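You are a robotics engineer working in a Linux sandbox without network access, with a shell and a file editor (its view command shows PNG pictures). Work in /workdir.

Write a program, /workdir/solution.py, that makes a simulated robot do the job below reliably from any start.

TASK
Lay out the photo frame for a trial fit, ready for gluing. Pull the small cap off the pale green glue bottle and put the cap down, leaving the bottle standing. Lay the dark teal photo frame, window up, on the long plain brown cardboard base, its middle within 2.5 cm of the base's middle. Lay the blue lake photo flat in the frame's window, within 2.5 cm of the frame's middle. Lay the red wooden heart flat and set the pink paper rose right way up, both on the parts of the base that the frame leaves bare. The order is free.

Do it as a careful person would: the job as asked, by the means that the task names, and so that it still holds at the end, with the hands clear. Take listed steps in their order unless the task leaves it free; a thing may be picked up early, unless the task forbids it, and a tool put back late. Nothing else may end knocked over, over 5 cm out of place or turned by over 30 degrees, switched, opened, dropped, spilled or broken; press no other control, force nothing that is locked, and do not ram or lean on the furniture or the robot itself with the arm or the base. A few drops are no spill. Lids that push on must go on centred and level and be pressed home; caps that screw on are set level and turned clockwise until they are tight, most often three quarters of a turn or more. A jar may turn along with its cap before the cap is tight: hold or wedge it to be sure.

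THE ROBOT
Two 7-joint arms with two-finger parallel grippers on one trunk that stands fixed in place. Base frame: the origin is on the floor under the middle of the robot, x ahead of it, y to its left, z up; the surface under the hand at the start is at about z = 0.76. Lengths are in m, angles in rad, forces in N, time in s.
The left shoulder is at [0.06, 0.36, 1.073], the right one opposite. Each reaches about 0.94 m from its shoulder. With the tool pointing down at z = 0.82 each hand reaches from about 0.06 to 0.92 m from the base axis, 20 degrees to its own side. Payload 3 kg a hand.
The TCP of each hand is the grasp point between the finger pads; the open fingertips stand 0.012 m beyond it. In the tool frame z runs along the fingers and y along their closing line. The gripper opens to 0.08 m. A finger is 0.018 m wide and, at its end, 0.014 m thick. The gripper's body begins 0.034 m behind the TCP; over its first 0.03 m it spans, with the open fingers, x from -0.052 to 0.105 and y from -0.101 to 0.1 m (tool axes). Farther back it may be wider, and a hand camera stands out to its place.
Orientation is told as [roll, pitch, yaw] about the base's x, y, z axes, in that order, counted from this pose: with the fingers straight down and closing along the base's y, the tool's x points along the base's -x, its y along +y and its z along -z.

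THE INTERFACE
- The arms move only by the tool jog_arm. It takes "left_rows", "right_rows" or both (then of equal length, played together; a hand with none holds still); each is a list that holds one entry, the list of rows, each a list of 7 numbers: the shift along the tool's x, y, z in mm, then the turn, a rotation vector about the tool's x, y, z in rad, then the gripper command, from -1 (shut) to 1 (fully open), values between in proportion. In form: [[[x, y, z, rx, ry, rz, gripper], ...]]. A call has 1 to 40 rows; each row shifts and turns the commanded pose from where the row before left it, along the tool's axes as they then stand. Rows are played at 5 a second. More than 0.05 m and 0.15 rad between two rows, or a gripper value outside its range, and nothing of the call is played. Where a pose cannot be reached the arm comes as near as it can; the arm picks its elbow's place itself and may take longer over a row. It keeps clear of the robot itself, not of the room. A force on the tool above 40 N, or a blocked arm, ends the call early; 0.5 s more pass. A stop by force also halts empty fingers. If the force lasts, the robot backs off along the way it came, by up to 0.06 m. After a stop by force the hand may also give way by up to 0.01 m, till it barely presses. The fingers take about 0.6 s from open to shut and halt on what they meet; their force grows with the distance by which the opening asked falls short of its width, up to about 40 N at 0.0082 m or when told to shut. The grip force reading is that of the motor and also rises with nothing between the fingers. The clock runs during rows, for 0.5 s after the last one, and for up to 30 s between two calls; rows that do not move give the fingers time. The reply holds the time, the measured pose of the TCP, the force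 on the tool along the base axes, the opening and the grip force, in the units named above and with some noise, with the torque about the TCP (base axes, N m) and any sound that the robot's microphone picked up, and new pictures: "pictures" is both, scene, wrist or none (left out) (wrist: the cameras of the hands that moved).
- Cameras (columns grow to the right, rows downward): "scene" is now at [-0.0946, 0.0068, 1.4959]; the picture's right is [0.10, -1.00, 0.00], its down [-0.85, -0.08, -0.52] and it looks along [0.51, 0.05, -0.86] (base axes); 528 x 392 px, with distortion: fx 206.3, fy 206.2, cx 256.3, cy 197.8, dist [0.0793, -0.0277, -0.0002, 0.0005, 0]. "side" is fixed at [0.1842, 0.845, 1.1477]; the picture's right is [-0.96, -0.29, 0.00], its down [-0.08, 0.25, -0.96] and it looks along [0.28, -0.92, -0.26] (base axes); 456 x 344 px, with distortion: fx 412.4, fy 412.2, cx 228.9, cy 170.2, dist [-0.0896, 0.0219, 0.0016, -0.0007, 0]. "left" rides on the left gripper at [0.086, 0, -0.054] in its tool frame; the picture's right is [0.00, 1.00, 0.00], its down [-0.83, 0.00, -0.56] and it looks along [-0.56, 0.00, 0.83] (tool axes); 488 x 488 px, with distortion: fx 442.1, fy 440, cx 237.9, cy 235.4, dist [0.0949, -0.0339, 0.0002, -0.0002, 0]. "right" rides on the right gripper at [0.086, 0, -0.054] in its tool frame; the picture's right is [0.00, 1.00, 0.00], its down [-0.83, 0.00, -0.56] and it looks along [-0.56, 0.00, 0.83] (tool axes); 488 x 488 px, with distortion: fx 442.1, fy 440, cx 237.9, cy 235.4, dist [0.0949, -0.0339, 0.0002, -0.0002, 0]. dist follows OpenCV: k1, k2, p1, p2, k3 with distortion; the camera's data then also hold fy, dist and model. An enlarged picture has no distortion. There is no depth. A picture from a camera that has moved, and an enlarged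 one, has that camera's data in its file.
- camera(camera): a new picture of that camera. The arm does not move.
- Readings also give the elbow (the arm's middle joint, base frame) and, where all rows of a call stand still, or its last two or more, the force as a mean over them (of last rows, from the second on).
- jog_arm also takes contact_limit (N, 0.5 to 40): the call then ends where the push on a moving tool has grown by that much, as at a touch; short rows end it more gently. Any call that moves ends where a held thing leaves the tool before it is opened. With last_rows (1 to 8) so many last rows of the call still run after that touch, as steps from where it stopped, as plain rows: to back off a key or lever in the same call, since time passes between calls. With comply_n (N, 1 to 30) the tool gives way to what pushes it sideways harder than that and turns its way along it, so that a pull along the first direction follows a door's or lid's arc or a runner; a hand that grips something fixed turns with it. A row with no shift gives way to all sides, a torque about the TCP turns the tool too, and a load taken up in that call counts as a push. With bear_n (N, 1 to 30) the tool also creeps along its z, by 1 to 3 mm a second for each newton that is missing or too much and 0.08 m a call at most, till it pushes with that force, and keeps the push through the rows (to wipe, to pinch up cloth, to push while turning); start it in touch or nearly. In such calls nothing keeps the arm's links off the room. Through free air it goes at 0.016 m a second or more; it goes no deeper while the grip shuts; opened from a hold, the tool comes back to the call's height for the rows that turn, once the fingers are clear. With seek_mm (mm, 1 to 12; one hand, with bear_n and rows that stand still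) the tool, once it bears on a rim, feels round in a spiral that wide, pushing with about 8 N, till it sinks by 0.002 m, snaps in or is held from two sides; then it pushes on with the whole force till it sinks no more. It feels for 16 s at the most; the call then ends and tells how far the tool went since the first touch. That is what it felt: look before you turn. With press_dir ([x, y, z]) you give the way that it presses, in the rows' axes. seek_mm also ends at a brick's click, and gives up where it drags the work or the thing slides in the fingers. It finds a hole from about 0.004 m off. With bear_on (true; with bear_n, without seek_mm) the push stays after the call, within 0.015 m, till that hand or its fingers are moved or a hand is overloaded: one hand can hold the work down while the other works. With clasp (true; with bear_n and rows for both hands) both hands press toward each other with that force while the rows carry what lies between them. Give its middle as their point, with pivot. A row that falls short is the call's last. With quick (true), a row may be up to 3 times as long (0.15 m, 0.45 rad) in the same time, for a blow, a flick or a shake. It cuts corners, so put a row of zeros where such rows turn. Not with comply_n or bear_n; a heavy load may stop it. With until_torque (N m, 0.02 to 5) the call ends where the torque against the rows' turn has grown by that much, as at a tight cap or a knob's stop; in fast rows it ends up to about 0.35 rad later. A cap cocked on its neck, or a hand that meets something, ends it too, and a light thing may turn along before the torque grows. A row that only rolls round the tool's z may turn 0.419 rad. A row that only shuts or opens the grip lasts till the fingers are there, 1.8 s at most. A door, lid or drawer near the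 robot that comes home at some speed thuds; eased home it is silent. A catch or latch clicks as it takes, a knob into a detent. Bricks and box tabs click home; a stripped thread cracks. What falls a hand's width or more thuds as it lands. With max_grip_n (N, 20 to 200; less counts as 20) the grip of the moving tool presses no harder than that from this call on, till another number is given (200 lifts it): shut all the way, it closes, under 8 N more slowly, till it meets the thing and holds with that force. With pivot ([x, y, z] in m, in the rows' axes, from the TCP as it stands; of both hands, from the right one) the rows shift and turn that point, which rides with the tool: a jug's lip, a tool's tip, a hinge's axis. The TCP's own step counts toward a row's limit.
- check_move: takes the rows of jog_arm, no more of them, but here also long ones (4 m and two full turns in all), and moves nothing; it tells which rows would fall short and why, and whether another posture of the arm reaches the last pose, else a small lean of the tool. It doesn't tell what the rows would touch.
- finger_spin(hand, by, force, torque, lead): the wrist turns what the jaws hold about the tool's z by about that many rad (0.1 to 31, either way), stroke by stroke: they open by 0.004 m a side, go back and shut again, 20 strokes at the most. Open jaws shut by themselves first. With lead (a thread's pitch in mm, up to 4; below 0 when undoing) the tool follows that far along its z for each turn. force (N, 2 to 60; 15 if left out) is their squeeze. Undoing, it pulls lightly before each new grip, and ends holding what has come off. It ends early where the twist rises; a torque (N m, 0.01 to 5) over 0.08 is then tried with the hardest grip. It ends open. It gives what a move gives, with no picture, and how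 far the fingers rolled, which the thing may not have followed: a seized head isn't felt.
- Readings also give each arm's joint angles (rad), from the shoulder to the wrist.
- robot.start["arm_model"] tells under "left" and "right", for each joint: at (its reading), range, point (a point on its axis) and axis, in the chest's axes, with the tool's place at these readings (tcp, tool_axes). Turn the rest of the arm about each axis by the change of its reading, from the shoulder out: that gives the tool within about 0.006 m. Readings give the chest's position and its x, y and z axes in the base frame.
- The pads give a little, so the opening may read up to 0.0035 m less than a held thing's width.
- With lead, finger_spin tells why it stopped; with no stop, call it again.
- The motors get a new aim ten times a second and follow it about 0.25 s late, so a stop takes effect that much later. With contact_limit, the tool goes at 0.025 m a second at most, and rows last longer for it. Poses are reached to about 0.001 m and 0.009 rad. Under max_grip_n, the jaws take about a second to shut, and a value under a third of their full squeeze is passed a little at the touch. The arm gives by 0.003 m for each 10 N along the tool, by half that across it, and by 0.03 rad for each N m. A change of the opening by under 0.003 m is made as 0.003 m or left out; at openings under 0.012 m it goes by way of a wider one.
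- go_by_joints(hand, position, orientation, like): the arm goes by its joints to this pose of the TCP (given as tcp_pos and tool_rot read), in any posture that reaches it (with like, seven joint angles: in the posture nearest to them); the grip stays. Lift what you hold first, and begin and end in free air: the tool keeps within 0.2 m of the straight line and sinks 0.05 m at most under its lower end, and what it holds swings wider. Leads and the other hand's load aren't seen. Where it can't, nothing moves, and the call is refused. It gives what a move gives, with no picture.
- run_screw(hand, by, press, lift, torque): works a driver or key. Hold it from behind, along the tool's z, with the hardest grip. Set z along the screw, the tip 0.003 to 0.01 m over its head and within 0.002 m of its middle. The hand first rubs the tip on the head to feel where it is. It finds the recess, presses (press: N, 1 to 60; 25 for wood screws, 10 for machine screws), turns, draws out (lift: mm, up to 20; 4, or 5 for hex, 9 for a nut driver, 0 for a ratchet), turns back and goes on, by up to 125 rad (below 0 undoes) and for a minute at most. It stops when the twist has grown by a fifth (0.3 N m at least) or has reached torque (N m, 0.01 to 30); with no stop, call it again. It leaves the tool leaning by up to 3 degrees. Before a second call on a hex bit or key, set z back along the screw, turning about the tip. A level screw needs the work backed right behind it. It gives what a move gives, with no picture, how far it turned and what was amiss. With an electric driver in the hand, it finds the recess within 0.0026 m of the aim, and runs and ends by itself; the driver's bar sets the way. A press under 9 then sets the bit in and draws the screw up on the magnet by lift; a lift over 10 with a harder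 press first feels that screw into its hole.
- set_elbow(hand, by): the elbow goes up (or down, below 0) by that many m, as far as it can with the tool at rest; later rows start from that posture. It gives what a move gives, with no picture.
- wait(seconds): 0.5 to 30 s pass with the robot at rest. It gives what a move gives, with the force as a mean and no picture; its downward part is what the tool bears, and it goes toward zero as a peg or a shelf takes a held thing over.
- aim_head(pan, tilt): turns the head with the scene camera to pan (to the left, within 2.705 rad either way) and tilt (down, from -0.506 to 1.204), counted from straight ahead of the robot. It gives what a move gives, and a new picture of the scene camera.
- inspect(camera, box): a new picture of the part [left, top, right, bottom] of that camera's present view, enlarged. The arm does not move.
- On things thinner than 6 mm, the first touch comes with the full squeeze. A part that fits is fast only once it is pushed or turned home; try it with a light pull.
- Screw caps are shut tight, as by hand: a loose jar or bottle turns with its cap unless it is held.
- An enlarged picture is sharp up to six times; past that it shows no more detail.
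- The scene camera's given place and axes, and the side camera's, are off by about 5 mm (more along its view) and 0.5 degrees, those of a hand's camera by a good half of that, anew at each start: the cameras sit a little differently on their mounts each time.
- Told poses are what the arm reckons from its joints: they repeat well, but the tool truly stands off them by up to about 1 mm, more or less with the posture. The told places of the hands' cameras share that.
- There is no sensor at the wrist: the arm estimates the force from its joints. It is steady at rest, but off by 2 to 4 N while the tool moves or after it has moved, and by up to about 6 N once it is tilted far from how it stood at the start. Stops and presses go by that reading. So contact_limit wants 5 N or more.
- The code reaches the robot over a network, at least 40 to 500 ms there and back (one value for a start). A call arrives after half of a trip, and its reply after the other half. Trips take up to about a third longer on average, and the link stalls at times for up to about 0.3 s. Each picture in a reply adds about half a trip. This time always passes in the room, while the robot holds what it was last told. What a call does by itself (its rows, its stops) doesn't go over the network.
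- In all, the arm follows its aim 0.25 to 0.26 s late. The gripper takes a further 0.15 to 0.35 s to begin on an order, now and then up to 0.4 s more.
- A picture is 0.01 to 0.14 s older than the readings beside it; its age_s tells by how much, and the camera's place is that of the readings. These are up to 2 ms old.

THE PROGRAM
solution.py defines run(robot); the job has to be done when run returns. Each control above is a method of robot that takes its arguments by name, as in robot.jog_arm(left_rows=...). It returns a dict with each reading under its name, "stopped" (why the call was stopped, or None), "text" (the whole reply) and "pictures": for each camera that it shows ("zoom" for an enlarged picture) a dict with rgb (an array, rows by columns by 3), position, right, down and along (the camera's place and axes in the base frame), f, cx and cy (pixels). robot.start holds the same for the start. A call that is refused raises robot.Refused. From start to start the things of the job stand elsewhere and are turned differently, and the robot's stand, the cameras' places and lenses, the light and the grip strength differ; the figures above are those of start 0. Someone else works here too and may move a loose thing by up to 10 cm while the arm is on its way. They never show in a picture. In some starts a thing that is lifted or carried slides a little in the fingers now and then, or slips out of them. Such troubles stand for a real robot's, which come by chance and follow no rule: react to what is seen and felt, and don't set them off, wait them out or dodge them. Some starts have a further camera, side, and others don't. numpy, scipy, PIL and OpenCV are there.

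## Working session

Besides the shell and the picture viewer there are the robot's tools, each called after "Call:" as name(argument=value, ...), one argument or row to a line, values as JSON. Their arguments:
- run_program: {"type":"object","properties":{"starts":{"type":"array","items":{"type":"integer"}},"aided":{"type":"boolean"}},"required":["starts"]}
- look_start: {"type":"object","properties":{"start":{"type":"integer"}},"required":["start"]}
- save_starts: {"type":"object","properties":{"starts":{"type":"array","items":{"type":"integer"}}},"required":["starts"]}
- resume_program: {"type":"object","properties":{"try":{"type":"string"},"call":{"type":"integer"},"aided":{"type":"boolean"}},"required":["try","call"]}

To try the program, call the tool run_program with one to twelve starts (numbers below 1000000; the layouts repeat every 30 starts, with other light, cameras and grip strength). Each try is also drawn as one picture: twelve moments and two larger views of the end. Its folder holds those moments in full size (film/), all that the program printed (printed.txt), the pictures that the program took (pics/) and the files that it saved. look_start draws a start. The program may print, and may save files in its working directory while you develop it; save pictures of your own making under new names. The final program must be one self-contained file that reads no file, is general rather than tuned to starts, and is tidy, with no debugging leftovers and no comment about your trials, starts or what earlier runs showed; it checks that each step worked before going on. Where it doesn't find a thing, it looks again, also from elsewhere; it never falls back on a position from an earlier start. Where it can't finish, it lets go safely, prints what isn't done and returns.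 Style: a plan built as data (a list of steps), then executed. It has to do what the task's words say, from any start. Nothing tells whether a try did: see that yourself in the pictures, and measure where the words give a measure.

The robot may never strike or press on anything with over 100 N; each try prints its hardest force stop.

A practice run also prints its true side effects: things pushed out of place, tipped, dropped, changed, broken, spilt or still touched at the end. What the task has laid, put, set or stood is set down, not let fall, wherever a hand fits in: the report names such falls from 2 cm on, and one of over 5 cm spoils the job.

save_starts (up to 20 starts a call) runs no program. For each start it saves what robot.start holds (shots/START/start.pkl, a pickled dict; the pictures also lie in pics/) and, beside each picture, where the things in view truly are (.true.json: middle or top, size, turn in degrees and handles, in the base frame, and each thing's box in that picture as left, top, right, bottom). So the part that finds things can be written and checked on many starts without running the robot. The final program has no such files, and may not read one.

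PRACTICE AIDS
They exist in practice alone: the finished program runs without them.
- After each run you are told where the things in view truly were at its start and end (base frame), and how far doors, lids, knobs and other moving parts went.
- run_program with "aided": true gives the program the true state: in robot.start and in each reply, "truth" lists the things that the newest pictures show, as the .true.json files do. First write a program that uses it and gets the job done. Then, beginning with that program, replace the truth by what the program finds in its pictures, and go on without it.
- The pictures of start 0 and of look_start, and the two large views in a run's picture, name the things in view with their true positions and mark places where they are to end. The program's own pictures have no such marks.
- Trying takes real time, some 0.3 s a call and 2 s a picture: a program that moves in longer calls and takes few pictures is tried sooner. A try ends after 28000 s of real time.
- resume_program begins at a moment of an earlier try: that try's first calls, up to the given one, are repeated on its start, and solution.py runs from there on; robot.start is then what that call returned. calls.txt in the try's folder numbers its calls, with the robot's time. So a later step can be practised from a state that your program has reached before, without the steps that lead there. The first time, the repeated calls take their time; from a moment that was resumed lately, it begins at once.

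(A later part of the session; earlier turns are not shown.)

```bash
cd /workdir; cat src/f_work.py src/g_plan.py
```

```text
# ---------------------------------------------------------------- the work

CARRY_HEIGHT = 0.03  # of a thing's underside over the table: clear of a rose on the base
BOTTLE_GRIP_HEIGHT = 0.069
BOTTLE_LIFT = 0.013
OVERHANG = 0.032  # of the photo over the table's edge, so that a finger gets under it

# Openings at which each thing is held.
HOLDS = {'bottle': (0.033, 0.043), 'cap': (0.0095, 0.017), 'frame': (0.015, 0.026), 'photo': (0.0006, 0.004),
         'heart': (0.017, 0.036), 'rose': (0.017, 0.03)}
# Closing line, grip point in the thing's own axes, and cost.
GRIPS = {'heart': [(90 * DEG, (0.006, 0), 0.1), (45 * DEG, (0.002, 0.0035), 0), (-45 * DEG, (0.002, -0.0035), 0)],
         'rose': [(closing * DEG, (0, 0), 0) for closing in range(0, 180, 30)]}


def tips_on(point, axes):
    """The pose that has the lowest edge of the fingertips at a point."""
    low_side = -np.sign(axes[2, 0]) * FINGER_HALF_WIDTH
    tilted = min(1.0, abs(axes[2, 0]) / 0.4)
    over = axes @ [0.4 * tilted * low_side, 0, FINGERTIP]
    return Pose(point - at_height(over, axes[2] @ [low_side, 0, FINGERTIP]), axes)


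def fingertips(pose, width):
    """Points on the ends of the fingers at an opening."""
    across = [side * (width / 2 + out) for side in (-1, 1) for out in (0, FINGER_THICKNESS + 0.002)]
    return pose.at + lattice([-FINGER_HALF_WIDTH, FINGER_HALF_WIDTH], across, [FINGERTIP]) @ pose.axes.T


def under_photo(foot, heading, slope, dip, roll, depth, width):
    """The pose whose lower finger reaches by depth under the near end of a photo that slopes up from its far end."""
    end = foot + SIZE['photo'][0] * (np.sin(slope) * UP - np.cos(slope) * flat(heading))
    axes = tool(heading, dip)
    return Pose(end + axes @ [width / 2, 0, depth - FINGERTIP], tool(heading, dip, roll))


def transfer(name, thing, goal, grip):
    """The poses of moving a flat thing: view, over it, grip, lifted, over the goal, and set down."""
    end = carried(grip, thing, goal)
    high = grip.at[2] - thing.at[2] + max(TABLE + CARRY_HEIGHT, thing.at[2] + 0.015)
    return [view_of(name, thing, grip.axes), shifted(grip, 0.025 * UP), grip, raised(grip, high), raised(end, high), end]


def bottle_grip(bottle):
    """The side grip of a standing bottle, with the fingers along its yaw."""
    return Pose(bottle.at + BOTTLE_GRIP_HEIGHT * UP, tool(bottle.yaw, 6 * DEG))


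class Job(Bench):
    """The steps of the work, and the checks on them."""

    def __init__(self, robot):
        super().__init__(robot)
        self.bottle_home = None
        self.bottle_turn = 0.0
        self.cap_off = self.reviewed = False

    # ---- taking and setting down

    def grasp(self, hand, name, force=20):
        hand.jaws(0, force)
        self.check_hold(hand, name)

    @staticmethod
    def check_hold(hand, name):
        least, most = HOLDS[name]
        if not least <= hand.opening <= most:
            raise Setback(f'the {name} is not in the fingers (opening {hand.opening:.4f} m)')

    def lower(self, hand, name, pose):
        """Lowers what a hand holds to a pose, or till it rests."""
        hand.move(shifted(pose, 0.01 * UP), step=0.01)
        if hand.feel(shifted(pose, 0.0002 * UP)):
            hand.play([shifted(hand.pose, 0.0007 * UP)], 0.003)
        self.check_hold(hand, name)

    def set_down(self, hand, name, pose):
        self.lower(hand, name, pose)
        hand.jaws(hand.opening + 0.016)
        hand.move(shifted(hand.pose, 0.05 * UP), step=0.015)

    def finger_cost(self, pose, width, name):
        """Grows as the open fingers come near other things."""
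        tips = fingertips(pose, width)
        below = [other for other, thing in self.things.items() if thing.at[2] + SIZE[other][2] < tips[:, 2].min() + 0.002]
        return 60 * max(0, 0.012 - self.space(tips, name, *below).min())

    def let_go(self, side):
        """After a setback: sets down what a hand may still hold, and draws it clear."""
        hand = getattr(self, side)
        if hand.asked == 0:
            hand.jaws(0, 20)
            if hand.opening > HOLDS['photo'][1]:
                hand.feel(Pose(at_height(hand.pose.at, TABLE), hand.pose.axes))
                hand.play([shifted(hand.pose, 0.001 * UP)], 0.003)
            hand.jaws(OPEN if hand is self.left else hand.opening + 0.02)
        clear = backed(hand.pose, 0.06 if hand is self.left else 0.03)
        if hand.pose.at[2] < TRAVEL_HEIGHT:
            hand.play([clear, raised(clear, TRAVEL_HEIGHT)], 0.015)
        if hand is self.left:
            self.bottle_held = False
            self.things.pop('bottle', None)

    # ---- bottle and cap

    def bottle_spot(self):
        """A clear place for the bottle that both hands reach, away from the rest of the work."""
        places = lattice(np.arange(self.edge + 0.06, 0.62, 0.01), np.arange(0.16, 0.42, 0.01), [TABLE])
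        work = np.min([box_gap(box_of(name, self.things[name]), places)
                       for name in ('frame', 'photo', 'base') if name in self.things], axis=0, initial=1.0)
        reach = np.linalg.norm((places - self.right.arm.shoulder)[:, :2], axis=1)
        score = (4 * np.minimum(self.space(places, 'bottle'), 0.055) + 2 * np.minimum(work, 0.13)
                 - 3 * np.maximum(reach - 0.82, 0) - 0.3 * np.linalg.norm(places[:, :2] - [0.5, 0.3], axis=1))
        return places[np.argmax(score)]

    def bottle_way(self, start, goal):
        """The poses that carry the bottle low over the table, round other things, to a goal."""
        bends = (start.at + goal.at) / 2 + lattice(*[np.linspace(-0.12, 0.12, 13)] * 2, [0])
        ways = np.concatenate([np.linspace(start.at, bends, 12), np.linspace(bends, goal.at, 12)])
        costs = (200 * (np.maximum(0.035 - self.space(ways, 'bottle'), 0) ** 2).sum(0)
                 + (np.linalg.norm(np.diff(ways, axis=0), axis=2) ** 2).sum(0) * 20 + (ways[..., 0].min(0) < self.edge + 0.04))
        bend = Thing(bends[np.argmin(costs)], start.yaw + wrap(goal.yaw - start.yaw) / 2)
        return [shifted(bottle_grip(place), BOTTLE_LIFT * UP) for place in (start, bend, goal)] + [bottle_grip(goal)]

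    def take_bottle(self, goal_for):
        """Takes the bottle by its side with the left hand and stands it where goal_for says for that heading."""
        hand = self.left

        def options(bottle):
            found = []
            for swerve in np.arange(-60, 46, 15) * DEG:
                bottle = bottle._replace(yaw=bearing(bottle.at - hand.arm.shoulder) + swerve)
                grip = bottle_grip(bottle)
                found.append(Option([view_of('bottle', bottle, tool(bottle.yaw, 25 * DEG)), backed(grip, 0.08), grip,
                                     *self.bottle_way(bottle, goal_for(bottle.yaw))], 0.1 * abs(swerve), bottle))
            return found

        route = self.sight(hand, 'bottle', options)
        bottle, grip = route.note, route.poses[2]
        for distance in (0.08, 0.04):
            hand.move(backed(grip, distance), step=0.015)
            if not self.measure(hand, 'bottle') or apart(self.things['bottle'].at, bottle.at) > 0.02:
                raise Setback('the bottle is no longer where it was seen')
        if hand.feel(grip, step=0.004):
            raise Setback('the left hand met something on its way to the bottle')
        self.grasp(hand, 'bottle')
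        self.bottle_held = True
        self.bottle_home = bottle.at if self.bottle_home is None else self.bottle_home
        self.carry_bottle(goal_for(bottle.yaw))

    def held_bottle(self):
        return Thing(at_height(self.left.pose.at, TABLE), bearing(self.left.pose.axes[:, 2]))

    def carry_bottle(self, goal):
        start = self.held_bottle()
        *way, end = self.bottle_way(start, goal)
        try:
            self.left.move(*way, step=0.012)
            self.lower(self.left, 'bottle', end)
        finally:
            self.things['bottle'] = self.held_bottle()
            self.bottle_turn += wrap(self.things['bottle'].yaw - start.yaw)

    def hold_bottle(self):
        spot = self.bottle_spot()
        self.take_bottle(lambda heading: Thing(spot, -90 * DEG))

    def cap_routes(self):
        """Ways to take the cap from the side opposite the left hand, pull it off and stand it beside the bottle."""
        bottle = self.held_bottle()
        places = np.array([bottle.at + reach * flat(bottle.yaw + side * DEG)
                           for reach in (0.06, 0.08) for side in range(-60, 61, 20)])
        off_way = np.linalg.norm(places[:, None] - np.linspace(bottle.at, self.bottle_home, 20), axis=2).min(1)
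        scores = (2 * np.minimum(self.space(places, 'bottle'), 0.035) + 2 * np.minimum(places[:, 0] - self.edge, 0.06)
                  + np.minimum(off_way, 0.06) + 0.1 * places[:, 1])
        seat, options = Thing(bottle.at + CAP_SEAT * UP, 0.0), []
        for dip, (place, score) in product((55 * DEG, 65 * DEG), zip(places, scores)):
            grip = Pose(seat.at + 0.017 * UP, tool(bottle.yaw + np.pi, dip))
            end = carried(grip, seat, Thing(place, 0.0))
            options.append(Option([backed(grip, 0.06), grip, shifted(grip, 0.028 * UP), raised(end, grip.at[2] + 0.028), end],
                                  -10 * score, place))
        return options

    def uncap(self):
        hand = self.right
        hand.asked = 0.035
        route = hand.begin(self.cap_routes(), self.room(hand))
        planned = self.held_bottle()
        for _ in range(3):
            if not self.measure(hand, 'bottle'):
                raise Setback('the top of the bottle did not show')
            if nozzle_shows(self.view, self.things['bottle']):
                self.cap_off = True
                return
            if apart(self.things['bottle'].at, self.left.pose.at) < 0.008:
                break
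            self.left.jaws(0.055)
            if self.measure(hand, 'bottle'):
                self.left.move(bottle_grip(planned._replace(at=self.things['bottle'].at)), step=0.005)
            self.grasp(self.left, 'bottle')
        shift = self.things['bottle'].at - planned.at
        _, grip, pulled, over, end = (shifted(pose, shift) for pose in route.poses)
        hand.move(backed(grip, 0.03), step=0.01)
        if hand.feel(grip, step=0.003):
            raise Setback('the right hand met something on its way to the cap')
        self.grasp(hand, 'cap')
        hand.move(pulled, step=0.003)
        self.check_hold(hand, 'cap')
        self.cap_off = True
        hand.move(over, step=0.015)
        hand.move(shifted(end, 0.02 * UP), step=0.02)
        self.set_down(hand, 'cap', end)
        self.things['cap'] = Thing(route.note + shift, 0.0)

    def return_bottle(self):
        hand = self.left

        def home(heading):
            return Thing(self.bottle_home, heading - self.bottle_turn)

        if self.bottle_held:
            self.carry_bottle(home(self.held_bottle().yaw))
        else:
            self.take_bottle(home)
        self.bottle_held = False
        hand.jaws(OPEN)
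        hand.move(backed(hand.pose, 0.08), step=0.012)
        if not self.measure(hand, 'bottle'):
            raise Setback('the bottle does not show where it was stood')
        self.cap_off = nozzle_shows(self.view, self.things['bottle'])

    def bottle_stands_free(self):
        if self.bottle_held or 'bottle' not in self.things:
            return False
        return self.bottle_home is None or (apart(self.things['bottle'].at, self.bottle_home) < 0.03
                                            and abs(self.bottle_turn) < 20 * DEG)

    # ---- frame, heart and rose

    def frame_on_base(self):
        frame, base = self.things.get('frame'), self.things.get('base')
        return (self.known('frame', 'base') and apart(frame.at, base.at) < 0.012
                and abs(wrap(frame.yaw - base.yaw - np.pi / 2, np.pi)) < 15 * DEG)

    def frame_goal(self):
        """The frame lies across the base, which leaves both ends of the base bare."""
        base = self.things['base']
        return self.things['frame'] if self.frame_on_base() else Thing(base.at + SIZE['base'][2] * UP, base.yaw + np.pi / 2)

    def lay_frame(self):
        hand, base = self.right, self.look('base')
        if self.frame_on_base():
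            return
        border = (SIZE['frame'][1] + WINDOW[1]) / 4

        def options(frame):
            found = []
            for side, facing, crossing in product((-1, 1), (0, np.pi), (-np.pi / 2, np.pi / 2)):
                for axes, cost in leanings(frame.yaw + facing, frame.at, hand.arm.shoulder):
                    grip = tips_on(to_world(frame, [0, side * border, WINDOW_FLOOR + 0.002]), axes)
                    poses = transfer('frame', frame, Thing(base.at + SIZE['base'][2] * UP, base.yaw + crossing), grip)
                    found.append(Option(poses, cost + sum(self.finger_cost(pose, 0.04, 'frame') for pose in (grip, poses[-1]))))
            return found

        _, above, grip, lifted, over, end = self.sight(hand, 'frame', options).poses
        frame = self.things['frame']
        hand.asked = 0.04
        hand.move(shifted(above, 0.02 * UP), above, step=0.02)
        if hand.feel(shifted(grip, (TABLE - frame.at[2]) * UP), step=0.0015):
            hand.move(shifted(hand.pose, 0.002 * UP), step=0.003)
        self.grasp(hand, 'frame')
        self.photo_seated = False
        try:
            hand.move(raised(lifted, hand.pose.at[2] + 0.01), over, step=0.015)
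            self.set_down(hand, 'frame', end)
        finally:
            spin = bearing(hand.pose.axes[:, 1]) - bearing(grip.axes[:, 1])
            self.presume('frame', hand.pose.at + turned(spin * UP) @ (frame.at - grip.at), frame.yaw + spin)
        self.look('base')

    def on_bare_base(self, name):
        if not self.known(name, 'base'):
            return False
        middle = at_height(self.things[name].at, 0)
        return (box_gap(box_of('base', self.things['base']), middle) < -0.017
                and box_gap(box_of('frame', self.frame_goal()), middle) > SIZE[name][1] / 2 + 0.003)

    def off_frame_place(self, name):
        """Whether the heart or the rose leaves room for the frame and the fingers that bring it."""
        if not {name, 'base'} <= set(self.things) or self.on_bare_base(name):
            return True
        return box_gap(box_of('frame', self.frame_goal()), at_height(self.things[name].at, 0)) > 0.035

    def bare_spot(self, name):
        """The middle of the base's bare end that falls to the heart or the rose."""
        base = self.things['base']
        shift = to_local(base, self.frame_goal().at)[0]
        ends = [to_world(base, [shift / 2 + side * (SIZE['base'][0] + SIZE['frame'][1]) / 4, 0, SIZE['base'][2]])
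                for side in (-1, 1)]
        own = self.things[name].at
        other = self.things.get({'heart': 'rose', 'rose': 'heart'}[name])
        if other is None:
            return min(ends, key=lambda end: apart(end, own))
        costs = [apart(ends[k], own) + apart(ends[1 - k], other.at) + (apart(ends[k], other.at) < 0.05) for k in (0, 1)]
        return ends[int(np.argmin(costs))]

    def lay_trim(self, name):
        """Moves the heart or the rose onto a bare end of the base."""
        hand, width = self.right, SIZE[name][1] + 0.018
        if not (self.known(name) and self.frame_on_base()):
            self.look('base')
        if self.on_bare_base(name):
            return

        def options(thing):
            found, spot = [], self.bare_spot(name)
            for (closing, offset, cost), side, spin in product(GRIPS[name], (-1, 1), (-60 * DEG, 0, 60 * DEG)):
                for axes, lean_cost in leanings(thing.yaw + closing + side * np.pi / 2, thing.at, hand.arm.shoulder):
                    grip = tips_on(to_world(thing, [*offset, 0.001]), axes)
                    poses = transfer(name, thing, Thing(spot, thing.yaw + spin), grip)
                    crowding = sum(self.finger_cost(pose, width, name) for pose in (grip, poses[-1]))
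                    found.append(Option(poses, cost + lean_cost + 0.05 * abs(spin) + crowding))
            return found

        _, above, grip, lifted, over, end = self.sight(hand, name, options).poses
        hand.asked = width
        hand.move(above, shifted(grip, 0.016 * UP), step=0.015)
        hand.feel(shifted(grip, -0.0035 * UP))
        if hand.pose.at[2] > grip.at[2] + 0.002:
            raise Setback(f'the fingers came down on something at the {name}')
        hand.move(shifted(hand.pose, 0.0007 * UP), step=0.003)
        self.grasp(hand, name)
        try:
            hand.move(lifted, over, step=0.015)
            self.set_down(hand, name, end)
        finally:
            self.presume(name, hand.pose.at, 0.0)
        self.look('base')

    # ---- photo

    def slide_photo(self, path_for):
        """Presses on the photo with both fingertips and slides it along the places that path_for gives."""
        hand = self.right

        def options(photo):
            photo = photo._replace(yaw=wrap(photo.yaw, np.pi))
            found, path = [], path_for(photo)
            for facing in (0, np.pi):
                for axes, cost in leanings(photo.yaw + facing, photo.at, hand.arm.shoulder):
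                    press = tips_on(to_world(photo, [0.006, 0, SIZE['photo'][2]]), axes)
                    found.append(Option([view_of('photo', photo, axes), shifted(press, 0.012 * UP), press,
                                         *[carried(press, photo, place) for place in path]], cost, path[-1]))
            return found

        route = self.sight(hand, 'photo', options)
        _, above, press, *path = route.poses
        photo = self.things['photo']
        hand.asked = 0.024
        hand.move(shifted(above, 0.02 * UP), above, step=0.02)
        if not hand.feel(shifted(press, -0.008 * UP)):
            raise Setback('the fingers did not meet the photo')
        if photo.at[2] == TABLE and not refine(hand_view(hand.picture()), 'photo', photo):
            raise Setback('the photo is no longer where it was seen')
        hand.play([shifted(pose, (hand.pose.at[2] - press.at[2]) * UP) for pose in path], 0.008, bear_n=5)
        self.presume('photo', *route.note)
        hand.move(shifted(hand.pose, 0.03 * UP), step=0.01)

    def way_to_edge(self, photo):
        """Two places by which the photo slides clear of other things till it juts over the table's edge."""
        outline = lattice([-0.5, 0, 0.5], [-0.5, 0, 0.5], [0]) * SIZE['photo']
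        best = None
        for back, aside, end_y in product((0.0, 0.05, 0.12), np.arange(-2, 7) * 0.02, np.arange(-6, 9) * 0.02):
            end = np.array([self.edge - OVERHANG + SIZE['photo'][0] / 2, end_y, photo.at[2]])
            via = np.array([max(end[0], photo.at[0] - back), photo.at[1] + aside, photo.at[2]])
            middles = np.vstack([np.linspace(photo.at, via, 6), np.linspace(via, end, 14)])
            space = self.space(middles[:, None] + outline, 'photo').min(1)
            cost = (np.sum(np.maximum(0.025 - space, 0) ** 2) * 500 + apart(photo.at, via) + apart(via, end)
                    + 0.3 * abs(end_y - 0.02))
            if best is None or cost < best[0]:
                best = cost, [Thing(via, photo.yaw if back == aside == 0 else 0.0), Thing(end, 0.0)]
        return best[1]

    def juts_out(self):
        photo = self.things['photo']
        return (abs(self.edge - photo.at[0] + SIZE['photo'][0] / 2 - OVERHANG) < 0.006
                and abs(wrap(photo.yaw, np.pi)) < 8 * DEG)

    def photo_routes(self):
        """Ways to pinch the jutting photo, stand its far end in the window and let it down on the lower finger."""
        photo, window = self.things['photo'], self.window_at(WINDOW_FLOOR)
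        heading = wrap(photo.yaw, np.pi)
        foot = at_height(photo.at + flat(heading) * SIZE['photo'][0] / 2, TABLE)
        options = []
        for roll, facing, dip in product((np.pi / 2, -np.pi / 2), (0, np.pi), np.array([46, 54, 62]) * DEG):
            scoop = [under_photo(foot + 0.002 * part * flat(heading), heading, 14 * DEG * part, (49 - 9 * part) * DEG,
                                 roll, 0.017, OPEN) for part in (0, 0.5, 1)]
            before = shifted(scoop[0], -0.004 * flat(heading))
            way = window.yaw + facing
            goal = window.at + 0.0005 * UP + (WINDOW[0] / 2 - 0.007) * flat(way)
            stood = under_photo(goal, way, dip + 2 * DEG, dip, roll, 0.014, 0)
            lowered = [under_photo(goal, way, slope, dip + part * (62 * DEG - dip), roll, 0.012, 0.03)
                       for part, slope in zip((0.25, 0.5, 0.75, 1), np.linspace(dip - 7 * DEG, 16 * DEG, 5)[1:])]
            options.append(Option([backed(before, 0.07), before, *scoop, shifted(scoop[-1], [0.04, 0, 0.045]),
                                   shifted(stood, 0.025 * UP), stood, *lowered, shifted(lowered[-1], -0.014 * flat(way))],
                                  abs(dip - 46 * DEG)))
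        return options

    def carry_photo(self):
        """Slides the photo to the table's edge, as it is too thin to be taken off the top, and lays it in the window."""
        hand = self.right
        self.look_at_edge()
        for _ in range(3):
            if 'photo' not in self.things or not self.juts_out():
                self.slide_photo(self.way_to_edge)
            self.look('frame')
            self.look('photo', np.arange(-90, 91, 30) * DEG)
            if self.juts_out():
                break
        else:
            raise Setback('the photo did not come to the edge of the table')
        poses = hand.begin(self.photo_routes(), self.room(hand, 'photo')).poses
        (_, before, *scoop, lifted, over, stood), (*lowered, drawn) = poses[:8], poses[8:]
        hand.move(before, step=0.01)
        hand.move(*scoop, step=0.005)
        self.grasp(hand, 'photo', force=200)
        try:
            hand.move(lifted, over, step=0.015)
            hand.move(stood, step=0.005)
            self.check_hold(hand, 'photo')
        finally:
            self.presume('photo', hand.pose.at + 0.04 * hand.pose.axes[:, 2], bearing(hand.pose.axes[:, 2]))
        hand.jaws(0.03)
        hand.move(*lowered, step=0.005)
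        hand.move(drawn, shifted(drawn, 0.04 * UP), step=0.005)

    def way_to_window(self, photo):
        window = self.window_at(0)
        return [Thing(at_height(window.at, photo.at[2]), photo.yaw + wrap(window.yaw - photo.yaw, np.pi))]

    def look_at_window(self):
        self.look('frame', self.things['frame'].yaw + np.array([-15, 0, 15, 165, 180, 195]) * DEG)

    def lay_photo(self):
        """Brings the photo to the window or, where it already lies on the frame, slides it to the middle."""
        photo = self.things['photo'] if self.known('photo') else self.look('photo')
        if self.photo_seated:
            return
        if photo.at[2] > self.things['frame'].at[2]:
            self.slide_photo(self.way_to_window)
        else:
            self.carry_photo()
        self.look_at_window()

    def review(self):
        """Looks once more at the finished work."""
        self.look('base')
        self.find('frame')
        self.look_at_window()
        self.reviewed = True


# ---------------------------------------------------------------- the plan

Step = namedtuple('Step', 'goal hand action is_done needs', defaults=(lambda job: True,))
TRIES = 6


def trim_step(goal, name, is_done):
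    return Step(goal, 'right', lambda job: job.lay_trim(name), lambda job: is_done(job, name))


def parking_step(side):
    return Step(f'take the {side} hand clear', side, lambda job: job.park(getattr(job, side)),
                lambda job: getattr(job, side).is_at(getattr(job, side).rest))


PREPARING = [
    Step('look over the table', 'right', Job.survey, lambda job: job.chart is not None),
    Step('true the cameras', 'right', Job.true_cameras, lambda job: job.cameras_trued),
    Step('hold the bottle', 'left', Job.hold_bottle, lambda job: job.bottle_held),
]
UNCAPPING = [
    Step('pull the cap off and put it down', 'right', Job.uncap, lambda job: job.cap_off, lambda job: job.bottle_held),
]
CLEARING = [trim_step(f"move the {name} out of the frame's way", name, Job.off_frame_place) for name in ('heart', 'rose')]
LAYING = [
    Step('lay the frame on the base', 'right', Job.lay_frame, Job.frame_on_base),
    Step('lay the photo in the window', 'right', Job.lay_photo, lambda job: job.photo_seated, Job.frame_on_base),
    trim_step('lay the heart on the base', 'heart', Job.on_bare_base),
    trim_step('set the rose on the base', 'rose', Job.on_bare_base),
]
TIDYING = [
    parking_step('right'),
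    Step('stand the bottle back in its place', 'left', Job.return_bottle, Job.bottle_stands_free),
    parking_step('left'),
]
REVIEWING = [Step('look over the finished work', 'right', Job.review, lambda job: job.reviewed)]
# The second round of laying mends whatever the review finds amiss.
PLAN = PREPARING + UNCAPPING + CLEARING + LAYING + TIDYING + REVIEWING + LAYING + TIDYING


def carry_out(job, step):
    """Tries a step till its check holds; a step whose check already holds is passed over."""
    job.poor_views = []
    for _ in range(TRIES):
        if step.is_done(job) or not step.needs(job):
            return
        try:
            step.action(job)
        except (Setback, job.robot.Refused) as setback:
            print(f'Trying to {step.goal}: {setback}.')
            job.let_go(step.hand)


def run(robot):
    job = Job(robot)
    for step in PLAN:
        carry_out(job, step)
    undone = [step.goal for step in UNCAPPING + LAYING + TIDYING if not step.is_done(job)]
    print('Not done: ' + '; '.join(undone) + '.' if undone else 'All done.')
```

```bash
cd /workdir; cat src/d_vision.py src/e_job.py
```

```text
# ---------------------------------------------------------------- seeing

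FINGERS_IN_VIEW = 0.27  # a hand camera's picture is used down to this tangent; the fingers lie below
PHOTO_PRINT = (0.091, 0.058)  # the picture inside the photo's white margin
COLLAR_HEIGHT = 0.102  # the bottle is known by its purple collar
NOZZLE_WIDTH = 0.012
PATCH = {'heart': (0.027, 0.031), 'rose': (0.023, 0.026), 'bottle': (0.022, 0.029)}  # sides of the coloured patch
LEAST_SCORE = {'base': 0.45, 'frame': 0.5, 'photo': 0.35, 'heart': 0.55, 'rose': 0.5, 'bottle': 0.35}

Outline = namedtuple('Outline', 'thing sides scale')  # how much of each side shows, and seen size over true size


def ramp(values, none, full):
    return np.clip((values - none) / (full - none), 0, 1)


def smooth(layer, cells):
    return cv2.blur(cv2.blur(layer.astype(np.float32), (int(cells) | 1,) * 2), (int(cells) | 1,) * 2)


# How much a colour looks like each thing: log red and blue against green, and log green, all against the table's.
LOOKS = {
    'frame': lambda red, blue, light: ramp(red, -0.1, -0.22) * ramp(blue - red, 0.15, 0.28) * ramp(light, -0.55, -0.85),
    'base': lambda red, blue, light: ramp(red - blue, 0.14, 0.26) * ramp(blue, -0.06, -0.14) * ramp(red, -0.02, 0.04)
                                     * ramp(red, 0.4, 0.3) * ramp(light, -1.1, -0.8),
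    'photo': lambda red, blue, light: ramp(blue - red, 0.08, 0.24) * ramp(light + blue, -1.0, -0.75) - ramp(blue, -0.15, -0.3),
    'heart': lambda red, blue, light: ramp(red, 0.3, 0.55) * ramp(blue, -0.12, 0.0),
    'rose': lambda red, blue, light: ramp(red, 0.08, 0.18) * ramp(blue, -0.1, -0.02) * ramp(red - blue, 0.02, 0.1),
    'bottle': lambda red, blue, light: ramp(red, 0.0, 0.06) * ramp(blue, 0.02, 0.08) * ramp(red - blue, 0.16, 0.08)
                                       * ramp(light, -0.4, -0.8),
    'glue': lambda red, blue, light: ramp(red, -0.01, -0.05) * ramp(red + blue, -0.05, -0.12),
}


def pixels_of(picture, points):
    """Columns and rows at which a picture shows points."""
    local = (points - picture['position']) @ np.array([picture['right'], picture['down'], picture['along']]).T
    x, y = (local[..., k] / np.maximum(local[..., 2], 0.001) for k in (0, 1))
    k1, k2, p1, p2, k3 = picture.get('dist', np.zeros(5))
    square = np.minimum(x * x + y * y, 2.5)
    radial = 1 + square * (k1 + square * (k2 + square * k3))
    return (picture['cx'] + picture['f'] * (x * radial + 2 * p1 * x * y + p2 * (square + 2 * x * x)),
            picture['cy'] + picture.get('fy', picture['f']) * (y * radial + p1 * (square + 2 * y * y) + 2 * p2 * x * y))


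def rectangle(size, count=12, part=0.84):
    """Points along the ends and the long sides of a level rectangle, their outward normals and their tangents."""
    normals = np.repeat([[1, 0, 0], [-1, 0, 0], [0, 1, 0], [0, -1, 0]], count, axis=0)
    tangents = np.cross(UP, normals)
    along = np.tile(np.linspace(-part / 2, part / 2, count), 4)[:, None]
    return (normals / 2 + along * tangents) * [*size, 0], normals, tangents


class View:
    """Pictures from one place, redrawn as a square-celled chart of the table's plane."""

    def __init__(self, pictures, middle, span, step, lowest=np.inf):
        self.eye, self.step = pictures[0]['position'], step
        self.origin = np.asarray(middle[:2]) - span / 2
        cells = np.arange(int(span / step)) * step
        self.places = np.stack(np.broadcast_arrays(self.origin[0] + cells[:, None], self.origin[1] + cells, TABLE), -1)
        total, weights = 0, 0
        for picture in pictures:
            height, width = picture['rgb'].shape[:2]
            column, row = (values.astype(np.float32) for values in pixels_of(picture, self.places))
            last = min(height - 1, picture['cy'] + lowest * picture['f'])
            weight = np.maximum(np.min([column, width - 1 - column, row, last - row], axis=0), 0)
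            colours = cv2.GaussianBlur(picture['rgb'].astype(np.float32), (0, 0), 0.8)
            total = total + weight[..., None] * np.log(cv2.remap(colours, column, row, cv2.INTER_LINEAR) + 8)
            weights = weights + weight
        self.seen = weights > 0
        self.logs = total / np.maximum(weights, 1e-6)[..., None]
        self.tint = None

    def balance(self, edge):
        """Tells colours apart from that of the bare table nearby, which changes with the light."""
        tint = self.logs - self.logs[..., 1:2] * np.float32([1, 0, 1])
        tint = tint[..., [0, 2, 1]]
        table = self.seen & (self.places[..., 0] > edge + 0.005) & (self.places[..., 0] < edge + 0.75)
        table = table if table.sum() > 1000 else self.seen
        low, high = np.percentile(tint[table][:, 2], [65, 95])
        white = np.median(tint[table & (tint[..., 2] >= low) & (tint[..., 2] <= high)], axis=0)
        self.tint = tint - white
        for _ in range(3):
            bare = table & (np.abs(self.tint[..., :2]).max(-1) < 0.05) & (self.tint[..., 2] > -0.35)
            self.tint = tint - white - smooth((tint - white) * bare[..., None], 90) / (smooth(bare, 90) + 0.01)[..., None]
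        return self

    def like(self, name):
        return (LOOKS[name](*np.moveaxis(self.tint, -1, 0)) * self.seen).astype(np.float32)

    def scale(self, z):
        """How much larger things at a height are drawn on the chart."""
        return (self.eye[2] - TABLE) / (self.eye[2] - z)

    def place(self, cell, z):
        """The point at a height that a cell of the chart shows."""
        drawn = self.origin + self.step * np.asarray(cell)
        return at_height(self.eye[:2] + (drawn - self.eye[:2]) / self.scale(z), z)

    def at_level(self, z):
        """The points at a height that all the cells show."""
        return self.eye + (self.places - self.eye) / self.scale(z)

    def sample(self, layer, points, outside=np.nan):
        """What a layer of the chart holds where it shows points."""
        drawn = self.eye[:2] + (points[..., :2] - self.eye[:2]) * self.scale(points[..., 2:])
        cells = np.moveaxis((drawn - self.origin) / self.step, -1, 0)
        return ndimage.map_coordinates(layer.astype(np.float32), cells, order=1, cval=outside)

    def covered(self, box, margin):
        """The cells that show a box, or come within a margin of it."""
        levels = np.linspace(box.top, TABLE, int((box.top - TABLE) / 0.015) + 2)
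        return np.any([box_gap(box, self.at_level(z)) < margin for z in levels], axis=0)

    def best_rectangle(self, layers, allowed, size, z, rate, fineness):
        """Tries a level rectangle at every yaw and allowed cell; gives the best score, and its middle and yaw.

        The layers are shrunk till it is about fineness cells wide and turned so that it lies along their columns.
        """
        extent = np.array(size) * self.scale(z) / self.step
        count = int(len(allowed) * min(1, fineness / extent[1]))
        shrink = len(allowed) / count
        layers = cv2.resize(np.dstack([*layers, allowed]).astype(np.float32), (count, count), interpolation=cv2.INTER_AREA)
        best = -1.0, self.eye, 0.0
        for yaw in np.linspace(0, np.pi, int(1.8 * max(fineness, 17)), endpoint=False):
            warp = cv2.getRotationMatrix2D((count / 2, count / 2), -yaw / DEG, 1) + [[0, 0, count // 4], [0, 0, count // 4]]
            spun = cv2.warpAffine(layers, warp, (count * 3 // 2,) * 2)
            score = np.where(spun[..., -1] > 0.5, rate(spun[..., :-1], *(extent / shrink).round().astype(int)), -1)
            row, column = np.unravel_index(np.argmax(score), score.shape)
            if score[row, column] > best[0]:
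                cell = (cv2.invertAffineTransform(warp) @ [column, row, 1])[::-1]
                best = score[row, column], self.place((cell + 0.5) * shrink - 0.5, z), yaw
        return best

    def snap(self, layer, guess, size, depth=0.0, reach=0.006):
        """Fits a level rectangle to the line where a layer falls off.

        A solid one of some depth shows its lower edge on the sides that face the camera.
        """
        outline, normals, tangents = rectangle(size)
        levers = np.column_stack([normals[:, :2], -(outline * tangents).sum(1), np.abs(normals[:, :2]) / 2])
        layer = np.where(self.seen, layer, np.nan)
        for reach in (reach, 0.6 * reach, 0.5 * reach):
            facing = ((to_local(guess, self.eye) - outline) * normals).sum(1) > 0
            offsets = np.arange(-reach - 0.001, reach + 0.00101, 0.00025)
            local = ((outline - depth * facing[:, None] * UP)[:, None, None] + offsets[:, None, None] * normals[:, None, None]
                     + np.linspace(-0.003, 0.003, 7)[:, None] * tangents[:, None, None])
            profile = self.sample(layer, to_world(guess, local)).mean(2)
            fall = np.nan_to_num(profile[:, :-8] - profile[:, 8:])
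            peak = fall.max(1, keepdims=True)
            crest = np.maximum(fall - 0.7 * peak, 0) * (np.abs(np.arange(fall.shape[1]) - fall.argmax(1)[:, None]) < 8)
            miss = crest @ offsets[4:-4] / (crest.sum(1) + 1e-9)
            clear = ramp(peak[:, 0], 0.03, 0.15)
            fit = optimize.least_squares(lambda x: np.r_[clear * (levers @ x - miss), 0.05 * x[:2], 0.005 * x[2], 0.3 * x[3:]],
                                         np.zeros(5), loss='cauchy', f_scale=0.0008, x_scale=[1, 1, 20, 1, 1]).x
            guess = Thing(to_world(guess, [*fit[:2], 0]), guess.yaw + fit[2])
        in_view = np.isfinite(profile).all(1).reshape(4, -1).sum(1)
        sides = (clear * (np.abs(levers @ fit - miss) < 0.0015)).reshape(4, -1).sum(1) / np.maximum(in_view, 3)
        return Outline(guess, sides, 1 + fit[3:].sum() / sum(size))

    def patches(self, evidence, z, thinnest=0.0):
        """Middle at a height, and short and long side, of each patch of evidence, without its hollows and thin spurs."""
        solid = (smooth(evidence, 0.0015 / self.step) > 0.5).astype(np.uint8)
        brush = cv2.getStructuringElement(cv2.MORPH_ELLIPSE, (int(thinnest * self.scale(z) / self.step) | 1,) * 2)
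        for contour in cv2.findContours(cv2.morphologyEx(solid, cv2.MORPH_OPEN, brush), cv2.RETR_EXTERNAL, cv2.CHAIN_APPROX_SIMPLE)[0]:
            hull = cv2.convexHull(contour)
            moments = cv2.moments(hull)
            if moments['m00'] > 6:
                sides = (np.sort(cv2.minAreaRect(hull)[1]) + 1) * self.step / self.scale(z)
                yield self.place(np.array([moments['m01'], moments['m10']]) / moments['m00'], z), sides

    def table_edge(self, start, end, ys):
        """The first x, coming toward the robot, at which the colour changes all along the table's front; or None."""
        xs = np.arange(start, end, -self.step / 2)
        points = lattice(xs, ys, [TABLE]).reshape(len(xs), len(ys), 3)
        colours = np.dstack([self.sample(np.where(self.seen, self.logs[..., k], np.nan), points) for k in range(3)])
        change = np.percentile(np.nan_to_num(np.abs(colours[8:] - colours[:-8]).max(-1)), 35, axis=1)
        if change.max() < 0.06:
            return None
        first = np.argmax(change >= 0.06)
        crest = np.maximum(change[first:first + 14] - 0.7 * change[first:first + 14].max(), 0)
        return xs[first + 4] - self.step / 2 * (crest @ np.arange(len(crest))) / crest.sum()

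    def free_space(self, edge, boxes):
        """A layer that tells how far each place is from anything on the table but these boxes."""
        odd = self.seen & (self.places[..., 0] > edge + 0.02) & (np.abs(self.tint[..., :2]).max(-1) > 0.18)
        for box in boxes:
            odd &= ~self.covered(box, 0.015)
        return ndimage.distance_transform_edt(~ndimage.binary_opening(odd)) * self.step


def box_mean(layers, length, width):
    return cv2.blur(layers, (width | 1, length | 1), borderType=cv2.BORDER_CONSTANT)


def filled(layers, length, width):
    """Rates rectangles by the evidence in them and none beside them. Layers: evidence, and where it is known."""
    rim = max(2, width // 5)
    means = [box_mean(layers[..., :2], *extent) for extent in ((length, width), (rim, width), (length, rim))]
    inside, ends, sides = (mean[..., 0] / np.maximum(mean[..., 1], 0.45) for mean in means)
    beside = [np.roll(np.maximum(mean, 0), way * (extent // 2 + rim), axis) for way in (-1, 1)
              for axis, (mean, extent) in enumerate(((ends, length), (sides, width)))]
    return (inside - 0.7 * np.max(beside, axis=0) - 0.3 * np.mean(beside, axis=0)) * (0.7 + 0.3 * means[0][..., 1])


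def margined(layers, length, width):
    """Rates rectangles by the evidence in them and a light margin round them. Layers: as for filled, and lightness."""
    known, light, margin = layers[..., 1] > 0.99, layers[..., 2], 0
    for way, (axis, extent, strip) in product((-1, 1), ((0, length, (1, width)), (1, width, (length, 1)))):
        rise = ramp(np.roll(light, way, axis) - np.roll(light, -way, axis), 0.05, 0.3)
        rise *= np.roll(known, 1, axis) & np.roll(known, -1, axis)
        margin += np.roll(box_mean(rise, *strip), way * (extent // 2), axis) / 4
    return margin * (0.4 + 0.6 * box_mean(layers[..., 0], length, width))


def hand_view(picture):
    """The chart of a hand camera's picture, about as fine as the picture."""
    distance = (TABLE - picture['position'][2]) / picture['along'][2]
    step = 1.1 * distance / picture['f']
    return View([picture], picture['position'] + distance * picture['along'], 560 * step, step, FINGERS_IN_VIEW)


def heart_shape(points):
    """Which points lie on a heart whose lobes point along x."""
    x, y = points[..., 0], np.abs(points[..., 1])
    return (np.hypot(x - 0.0063, y - 0.0078) < 0.0082) | ((x < 0.0063) & (y < np.minimum(x + 0.0145, 0.014)))


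def nozzle_shows(view, bottle):
    """Whether the top of the bottle is purple, as it is without the cap."""
    nozzle = bottle.at + lattice([-0.001, 0.001], [-0.001, 0.001], [CAP_SEAT + 0.003, CAP_SEAT + 0.007])
    return view.sample(view.like('bottle'), nozzle, 0).mean() > 0.25


def spot_patch(view, name, allowed, z):
    """Finds a small thing by the size of its patch of colour."""
    found = [(0.0, None)]
    height = COLLAR_HEIGHT if name == 'bottle' else SIZE[name][2] / 2
    for spur in (0, NOZZLE_WIDTH) if name == 'bottle' else (0,):
        for middle, sides in view.patches(view.like(name) * allowed, z + height, spur):
            score, thing = np.prod(np.minimum(sides / PATCH[name], PATCH[name] / sides)), Thing(at_height(middle, z), 0.0)
            around = middle + lattice(*[np.linspace(-0.008, 0.008, 7)] * 2, [0])
            if name == 'rose':
                score *= np.percentile(view.sample(view.tint[..., 0], around, 0), 70) < 0.55  # paler than the heart
            elif name == 'bottle' and score > LEAST_SCORE[name]:
                score *= nozzle_shows(view, thing) == bool(spur)
                score *= ramp(view.sample(view.like('glue'), around - 0.025 * UP, 0).mean(), 0.05, 0.25)
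            found.append((score, thing))
    return max(found, key=lambda item: item[0])
< truncated lines 251-261 >
...s = (margined, 38) if name == 'photo' and view.step < 0.0015 else (filled, 18)
    layers = [view.like(name) * known, known, view.logs[..., 0]]
    score, middle, yaw = view.best_rectangle(layers, allowed, size, z + SIZE[name][2], rate, fineness)
    return score, Thing(at_height(middle, z), yaw)


def refine(view, name, thing):
    """Measures a spotted thing closely; gives None where its outline does not show well enough."""
    z, height = thing.at[2], SIZE[name][2]
    if name == 'heart':
        evidence, points = view.like(name), lattice(*[np.linspace(-0.02, 0.02, 41)] * 2, [height / 2])
        hearts = [Thing(thing.at - 0.0017 * flat(yaw), yaw) for yaw in np.arange(0, 360, 3) * DEG]
        return min(hearts, key=lambda heart: np.abs(view.sample(evidence, to_world(heart, points), 0) - heart_shape(points)).sum())
    if name in PATCH:
        return thing
    top = thing._replace(at=thing.at + height * UP)
    if name == 'photo':
        outline = view.snap(-view.logs[..., 0], top, PHOTO_PRINT, reach=0.004)
        if outline.sides[:2].max() < 0.6 or outline.sides[2:].min() < 0.65:
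            return None
    else:
        outline = view.snap(view.like(name), top, SIZE[name][:2], height, reach=0.008)
    return Thing(at_height(outline.thing.at, z), outline.thing.yaw)


def window_outline(view, frame):
    """The rim of the frame's window, which need not be cut in its very middle; None while something lies there."""
    top = frame._replace(at=frame.at + SIZE['frame'][2] * UP)
    inside = to_world(top, lattice(*[np.linspace(-0.5, 0.5, 15)] * 2, [0]) * [*WINDOW, 0])
    if view.sample(view.like('frame'), inside, 0).mean() < 0.8:
        return None
    return view.snap(-view.logs.mean(-1), top, WINDOW, reach=0.004)


def rim_is_bare(view, rim):
    """Whether a dark line shows all round just inside the window's rim, so that the photo's white margin rests on it nowhere."""
    line = to_world(rim, rectangle(np.array(WINDOW) - 0.0012, count=60, part=0.98)[0])
    return np.sort(view.sample(view.tint[..., 2], line, 0))[-3] < -0.5


def survey_pictures(robot):
    """Enlarged pictures of the head camera that cover the table."""
    whole = robot.aim_head(pan=0.0, tilt=0.82)['pictures']['scene']
    height, width = whole['rgb'].shape[:2]
    pictures = []
    for xs, ys in product(((0.13, 0.6), (0.58, 1.25)), ((-0.6, 0.02), (-0.02, 0.58))):
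        corners = np.column_stack(pixels_of(whole, lattice(xs, ys, [TABLE]))).clip(0, [width - 1, height - 1])
        box = [int(value) for value in (*corners.min(0), *corners.max(0))]
        pictures.append(robot.inspect(camera='scene', box=box)['pictures']['zoom'])
    return pictures
# ---------------------------------------------------------------- knowing where the things are

VIEW_DISTANCE = {'base': 0.36, 'frame': 0.26, 'photo': 0.22, 'heart': 0.18, 'rose': 0.18, 'bottle': 0.27}
SEEN_WITH = {'base': ('frame', 'heart', 'rose'), 'frame': ('photo',), 'photo': ('frame',)}
THINGS = ('frame', 'base', 'photo', 'heart', 'rose', 'bottle')  # the frame comes first, as it may hide the base
ROUND = np.arange(-180, 180, 30) * DEG


def view_of(name, thing, axes):
    """The pose with these tool axes from which the hand camera has a thing in its middle."""
    middle = thing.at + UP * SIZE[name][2] / 2
    return Pose(middle - axes @ (CAMERA_PLACE + VIEW_DISTANCE[name] * CAMERA_AXIS), axes)


def leanings(heading, place, shoulder):
    """Upright tool axes and, for a place far from or close to the shoulder, leaning ones; with their costs."""
    outward, reach = np.sign(np.cos(heading - bearing(place - shoulder))), apart(place, shoulder)
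    leans = [0, 12, 24] if reach > 0.73 else [0, -12] if reach < 0.33 else [0]
    return [(tool(heading, (90 - outward * lean) * DEG), abs(lean) / 40) for lean in leans]


def views_of(name, thing, hand, headings=ROUND):
    return [Option([view_of(name, thing, axes)], cost) for heading in headings
            for axes, cost in leanings(heading, thing.at, hand.arm.shoulder)]


class Bench:
    """What is known of the table and the things on it, and the ways of finding out."""

    def __init__(self, robot):
        self.robot = robot
        self.left, self.right = Hand(robot, 'left'), Hand(robot, 'right')
        self.things = {}
        self.presumed = set()  # things that were handled and have not been seen since
        self.view, self.unseen = None, []  # a hand camera's latest chart, and what was missed in it
        self.edge = Room.PLATFORM.at[0] + Room.PLATFORM.length / 2
        self.chart = self.free_space = None
        self.head_error = np.zeros(3)
        self.cameras_trued = self.bottle_held = False
        self.window = None  # its outline, in the frame's own axes
        self.photo_seated = False
        self.poor_views = []

    def known(self, *names):
        return all(name in self.things and name not in self.presumed for name in names)

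    def presume(self, name, place, yaw):
        self.things[name] = self.lying(name, place, yaw)
        self.presumed.add(name)

    def room(self, hand, target=None):
        other = self.right if hand is self.left else self.left
        boxes = {name: box_of(name, thing) for name, thing in self.things.items()}
        targets = [boxes.pop(target)] if target in boxes else []
        return Room(self.edge, list(boxes.values()), targets, *other.balls())

    def space(self, points, *without):
        """How far places on the table are from clutter and from the known things."""
        ground = np.asarray(points) * [1, 1, 0]
        gaps = [box_gap(box_of(name, thing), ground) for name, thing in self.things.items() if name not in without]
        return np.min([self.chart.sample(self.free_space, ground + TABLE * UP - self.head_error, 0), *gaps], axis=0)

    def lying(self, name, place, yaw):
        """A thing at a place, at the height of what it would lie on there."""
        ground, height = at_height(place, 0), TABLE
        base, frame = self.things.get('base'), self.things.get('frame')
        if name not in ('base', 'bottle') and base and box_gap(box_of('base', base), ground) < 0:
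            height += SIZE['base'][2]
        if name not in ('base', 'bottle', 'frame') and frame and box_gap(box_of('frame', frame), ground) < 0:
            inside = np.all(np.abs(to_local(frame, ground)[:2]) < np.array(WINDOW) / 2)
            height = frame.at[2] + (WINDOW_FLOOR if inside else SIZE['frame'][2])
        return Thing(at_height(place, height), yaw)

    def park(self, hand):
        if not hand.is_at(hand.rest):
            hand.begin([Option([hand.rest])], self.room(hand))

    def spotted(self, view, name, allowed):
        """A thing as a chart shows it among the allowed cells, or None."""
        z = self.things[name].at[2] if name in self.things else TABLE
        cover = [box_of('frame', self.things['frame'])] if name == 'base' and 'frame' in self.things else []
        places = view.at_level(z + SIZE[name][2])
        on_table = (places[..., 0] > self.edge - 0.02) & (places[..., 0] < 1.05) & (places[..., 1] < 0.48)
        score, thing = spot(view, name, view.seen & on_table & allowed(places), z, cover)
        if score < LEAST_SCORE[name]:
            return None
        level = self.lying(name, thing.at, thing.yaw).at[2]
        return thing._replace(at=view.eye + (thing.at - view.eye) * view.scale(z) / view.scale(level))

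    def survey(self, ruled_out=()):
        """Looks for all missing things with the head camera, but not at places that are ruled out."""
        for hand in (self.right,) if self.bottle_held else (self.right, self.left):
            self.park(hand)
        pictures = [{**picture, 'position': picture['position'] + self.head_error} for picture in survey_pictures(self.robot)]
        view = View(pictures, [0.7, 0.0], 1.25, 0.002)
        if self.chart is None:
            self.edge = view.table_edge(0.6, 0.14, np.linspace(-0.3, 0.3, 61)) or self.edge
        view.balance(self.edge)
        for name in THINGS:
            thing = self.things.get(name) or self.spotted(view, name, lambda places: np.all(
                [np.linalg.norm((places - place)[..., :2], axis=-1) > 0.04 for place in ruled_out], axis=0))
            if thing:
                self.things[name] = thing
        if self.chart is None:
            self.chart = view
            self.free_space = view.free_space(self.edge, [box_of(*item) for item in self.things.items()])

    def find(self, name, ruled_out=()):
        """Looks for a missing thing with the head camera, then with a hand camera from over several parts of the table."""
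        if name not in self.things:
            self.survey(ruled_out)
        hand, side = (self.left, 1) if name == 'bottle' else (self.right, -1)
        for out, across in ((0.4, 0.03), (0.4, 0.3), (0.15, 0.3), (0.15, 0.03), (0.3, -0.15), (0.3, 0.15)):
            if name in self.things:
                return
            station = Thing(np.array([self.edge + out, side * across, TABLE]), 0.0)
            hand.begin(self.shunning(views_of('base', station, hand)), self.room(hand))
            self.measure(hand, name)
        if name not in self.things:
            self.poor_views.append(hand.pose.axes)
            raise Setback(f'the {name} was not found')

    def see(self, view, name):
        """Measures a thing near where it was, or anywhere in the chart if it is missing; tells whether it shows."""
        old = self.things.get(name)
        thing = self.spotted(view, name, lambda places: old is None or np.linalg.norm(places - old.at, axis=-1) < 0.2)
        thing = thing and refine(view, name, thing)
        if thing and old and name not in PATCH:
            thing = thing._replace(yaw=old.yaw + wrap(thing.yaw - old.yaw, np.pi))
        if thing:
            self.things[name] = thing
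            self.presumed.discard(name)
        return bool(thing)

    def measure(self, hand, name):
        """Measures a thing, and what lies on or under it, in a new picture of a hand camera; tells whether all of them show."""
        view = self.view = hand_view(hand.picture()).balance(self.edge)
        names = [name] + [other for other in SEEN_WITH.get(name, ()) if {name, other} <= set(self.things)
                          and apart(self.things[other].at, self.things[name].at) < max(SIZE[name] + SIZE[other]) / 2 + 0.01]
        self.unseen = [other for other in THINGS if other in names and not self.see(view, other)]
        outline = name == 'frame' and not self.unseen and window_outline(view, self.things['frame'])
        if outline:
            self.window = outline._replace(thing=Thing(to_local(self.things['frame'], outline.thing.at), 0.0))
        if name in ('frame', 'photo'):
            self.photo_seated = (len(names) == 2 and not self.unseen and apart(self.things['photo'].at, self.window_at(0).at) < 0.012
                                 and rim_is_bare(view, self.window_at(SIZE['frame'][2])))
        return not self.unseen

    def window_at(self, height):
        """The middle of the window at a height over the frame's underside."""
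        frame = self.things['frame']
        return Thing(to_world(frame, at_height(self.window.thing.at if self.window else [0, 0], height)), frame.yaw)

    def shunning(self, options):
        """Makes routes dearer that begin with a view from which something did not show or did not work."""
        def dislike(axes):
            return sum(0.7 for poor in self.poor_views if (poor @ CAMERA_AXIS) @ (axes @ CAMERA_AXIS) > np.cos(28 * DEG))

        return [option._replace(cost=option.cost + dislike(option.poses[0].axes)) for option in options]

    def sight(self, hand, name, options_for):
        """Looks at a thing from the start of the best route to it; gives that route as it suits what was seen."""
        ruled_out, misses = [], 0
        for _ in range(7):
            self.find(name, ruled_out)
            hand.asked = OPEN
            hand.begin(self.shunning(options_for(self.things[name])), self.room(hand, name))
            if self.measure(hand, name):
                near = [option for option in options_for(self.things[name]) if hand.is_at(option.poses[0], 0.035, 20 * DEG)]
                route = hand.arm.choose(hand.joints, near, self.room(hand, name)) if near else None
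                if route:
                    return route
                continue
            self.poor_views.append(hand.pose.axes)
            misses += 1
            if misses % 2 == 0 or name == 'bottle':
                lost = {other: self.things.pop(other) for other in self.unseen}
                ruled_out += [lost[name].at] if name in lost and misses > 2 else []
        raise Setback(f'there was no good view of the {name}')

    def look(self, name, headings=ROUND):
        self.sight(self.right, name, lambda thing: views_of(name, thing, self.right, headings))
        return self.things[name]

    def look_at_edge(self):
        """Measures the table's front edge from above, where nothing hangs before it."""
        hand = self.right
        hand.begin(views_of('frame', Thing(np.array([self.edge, 0.02, TABLE]), 0.0), hand, [0.0]), self.room(hand))
        edge = hand_view(hand.picture()).table_edge(self.edge + 0.05, self.edge - 0.05, np.linspace(-0.07, 0.11, 61))
        if edge is None:
            raise Setback("the table's edge did not show")
        self.edge = edge

    def true_cameras(self):
        """Finds how far the right hand's and the head's camera are off their given places, from two views of the frame."""
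        hand = self.right
        self.find('frame')
        surveyed, frames, effects, heights = self.things['frame'], [], [], []
        for heading in (90 * DEG, -90 * DEG):
            frames.append(self.look('frame', [heading]))
            if self.window is None:
                raise Setback("the frame's window did not show")
            axes, eye = hand.pose.axes, hand.pose.at + hand.pose.axes @ CAMERA_PLACE
            ray = frames[-1].at - eye
            effects.append((axes - np.outer(ray, axes[2]) / ray[2])[:2])
            heights.append([*axes[2], -ray[2] * (1 / self.window.scale - 1)])
        height = np.mean(heights, axis=0)
        error = np.linalg.solve(np.vstack([effects[0] - effects[1], height[:3]]), [*(frames[1].at - frames[0].at)[:2], height[3]])
        if np.linalg.norm(np.cross(error, CAMERA_AXIS)) > 0.011 or abs(frames[1].yaw - frames[0].yaw) > 2 * DEG:
            raise Setback('the two views of the frame do not agree')
        hand.camera_error = error
        frame = frames[1]._replace(at=frames[1].at + np.r_[effects[1] @ error, 0])
        if apart(frame.at, surveyed.at) < 0.03:
            self.head_error = at_height(frame.at - surveyed.at, 0)
            self.edge += self.head_error[0]
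            self.things = {name: thing._replace(at=thing.at + self.head_error) for name, thing in self.things.items()}
        self.things['frame'] = frame
        self.cameras_trued = True
```

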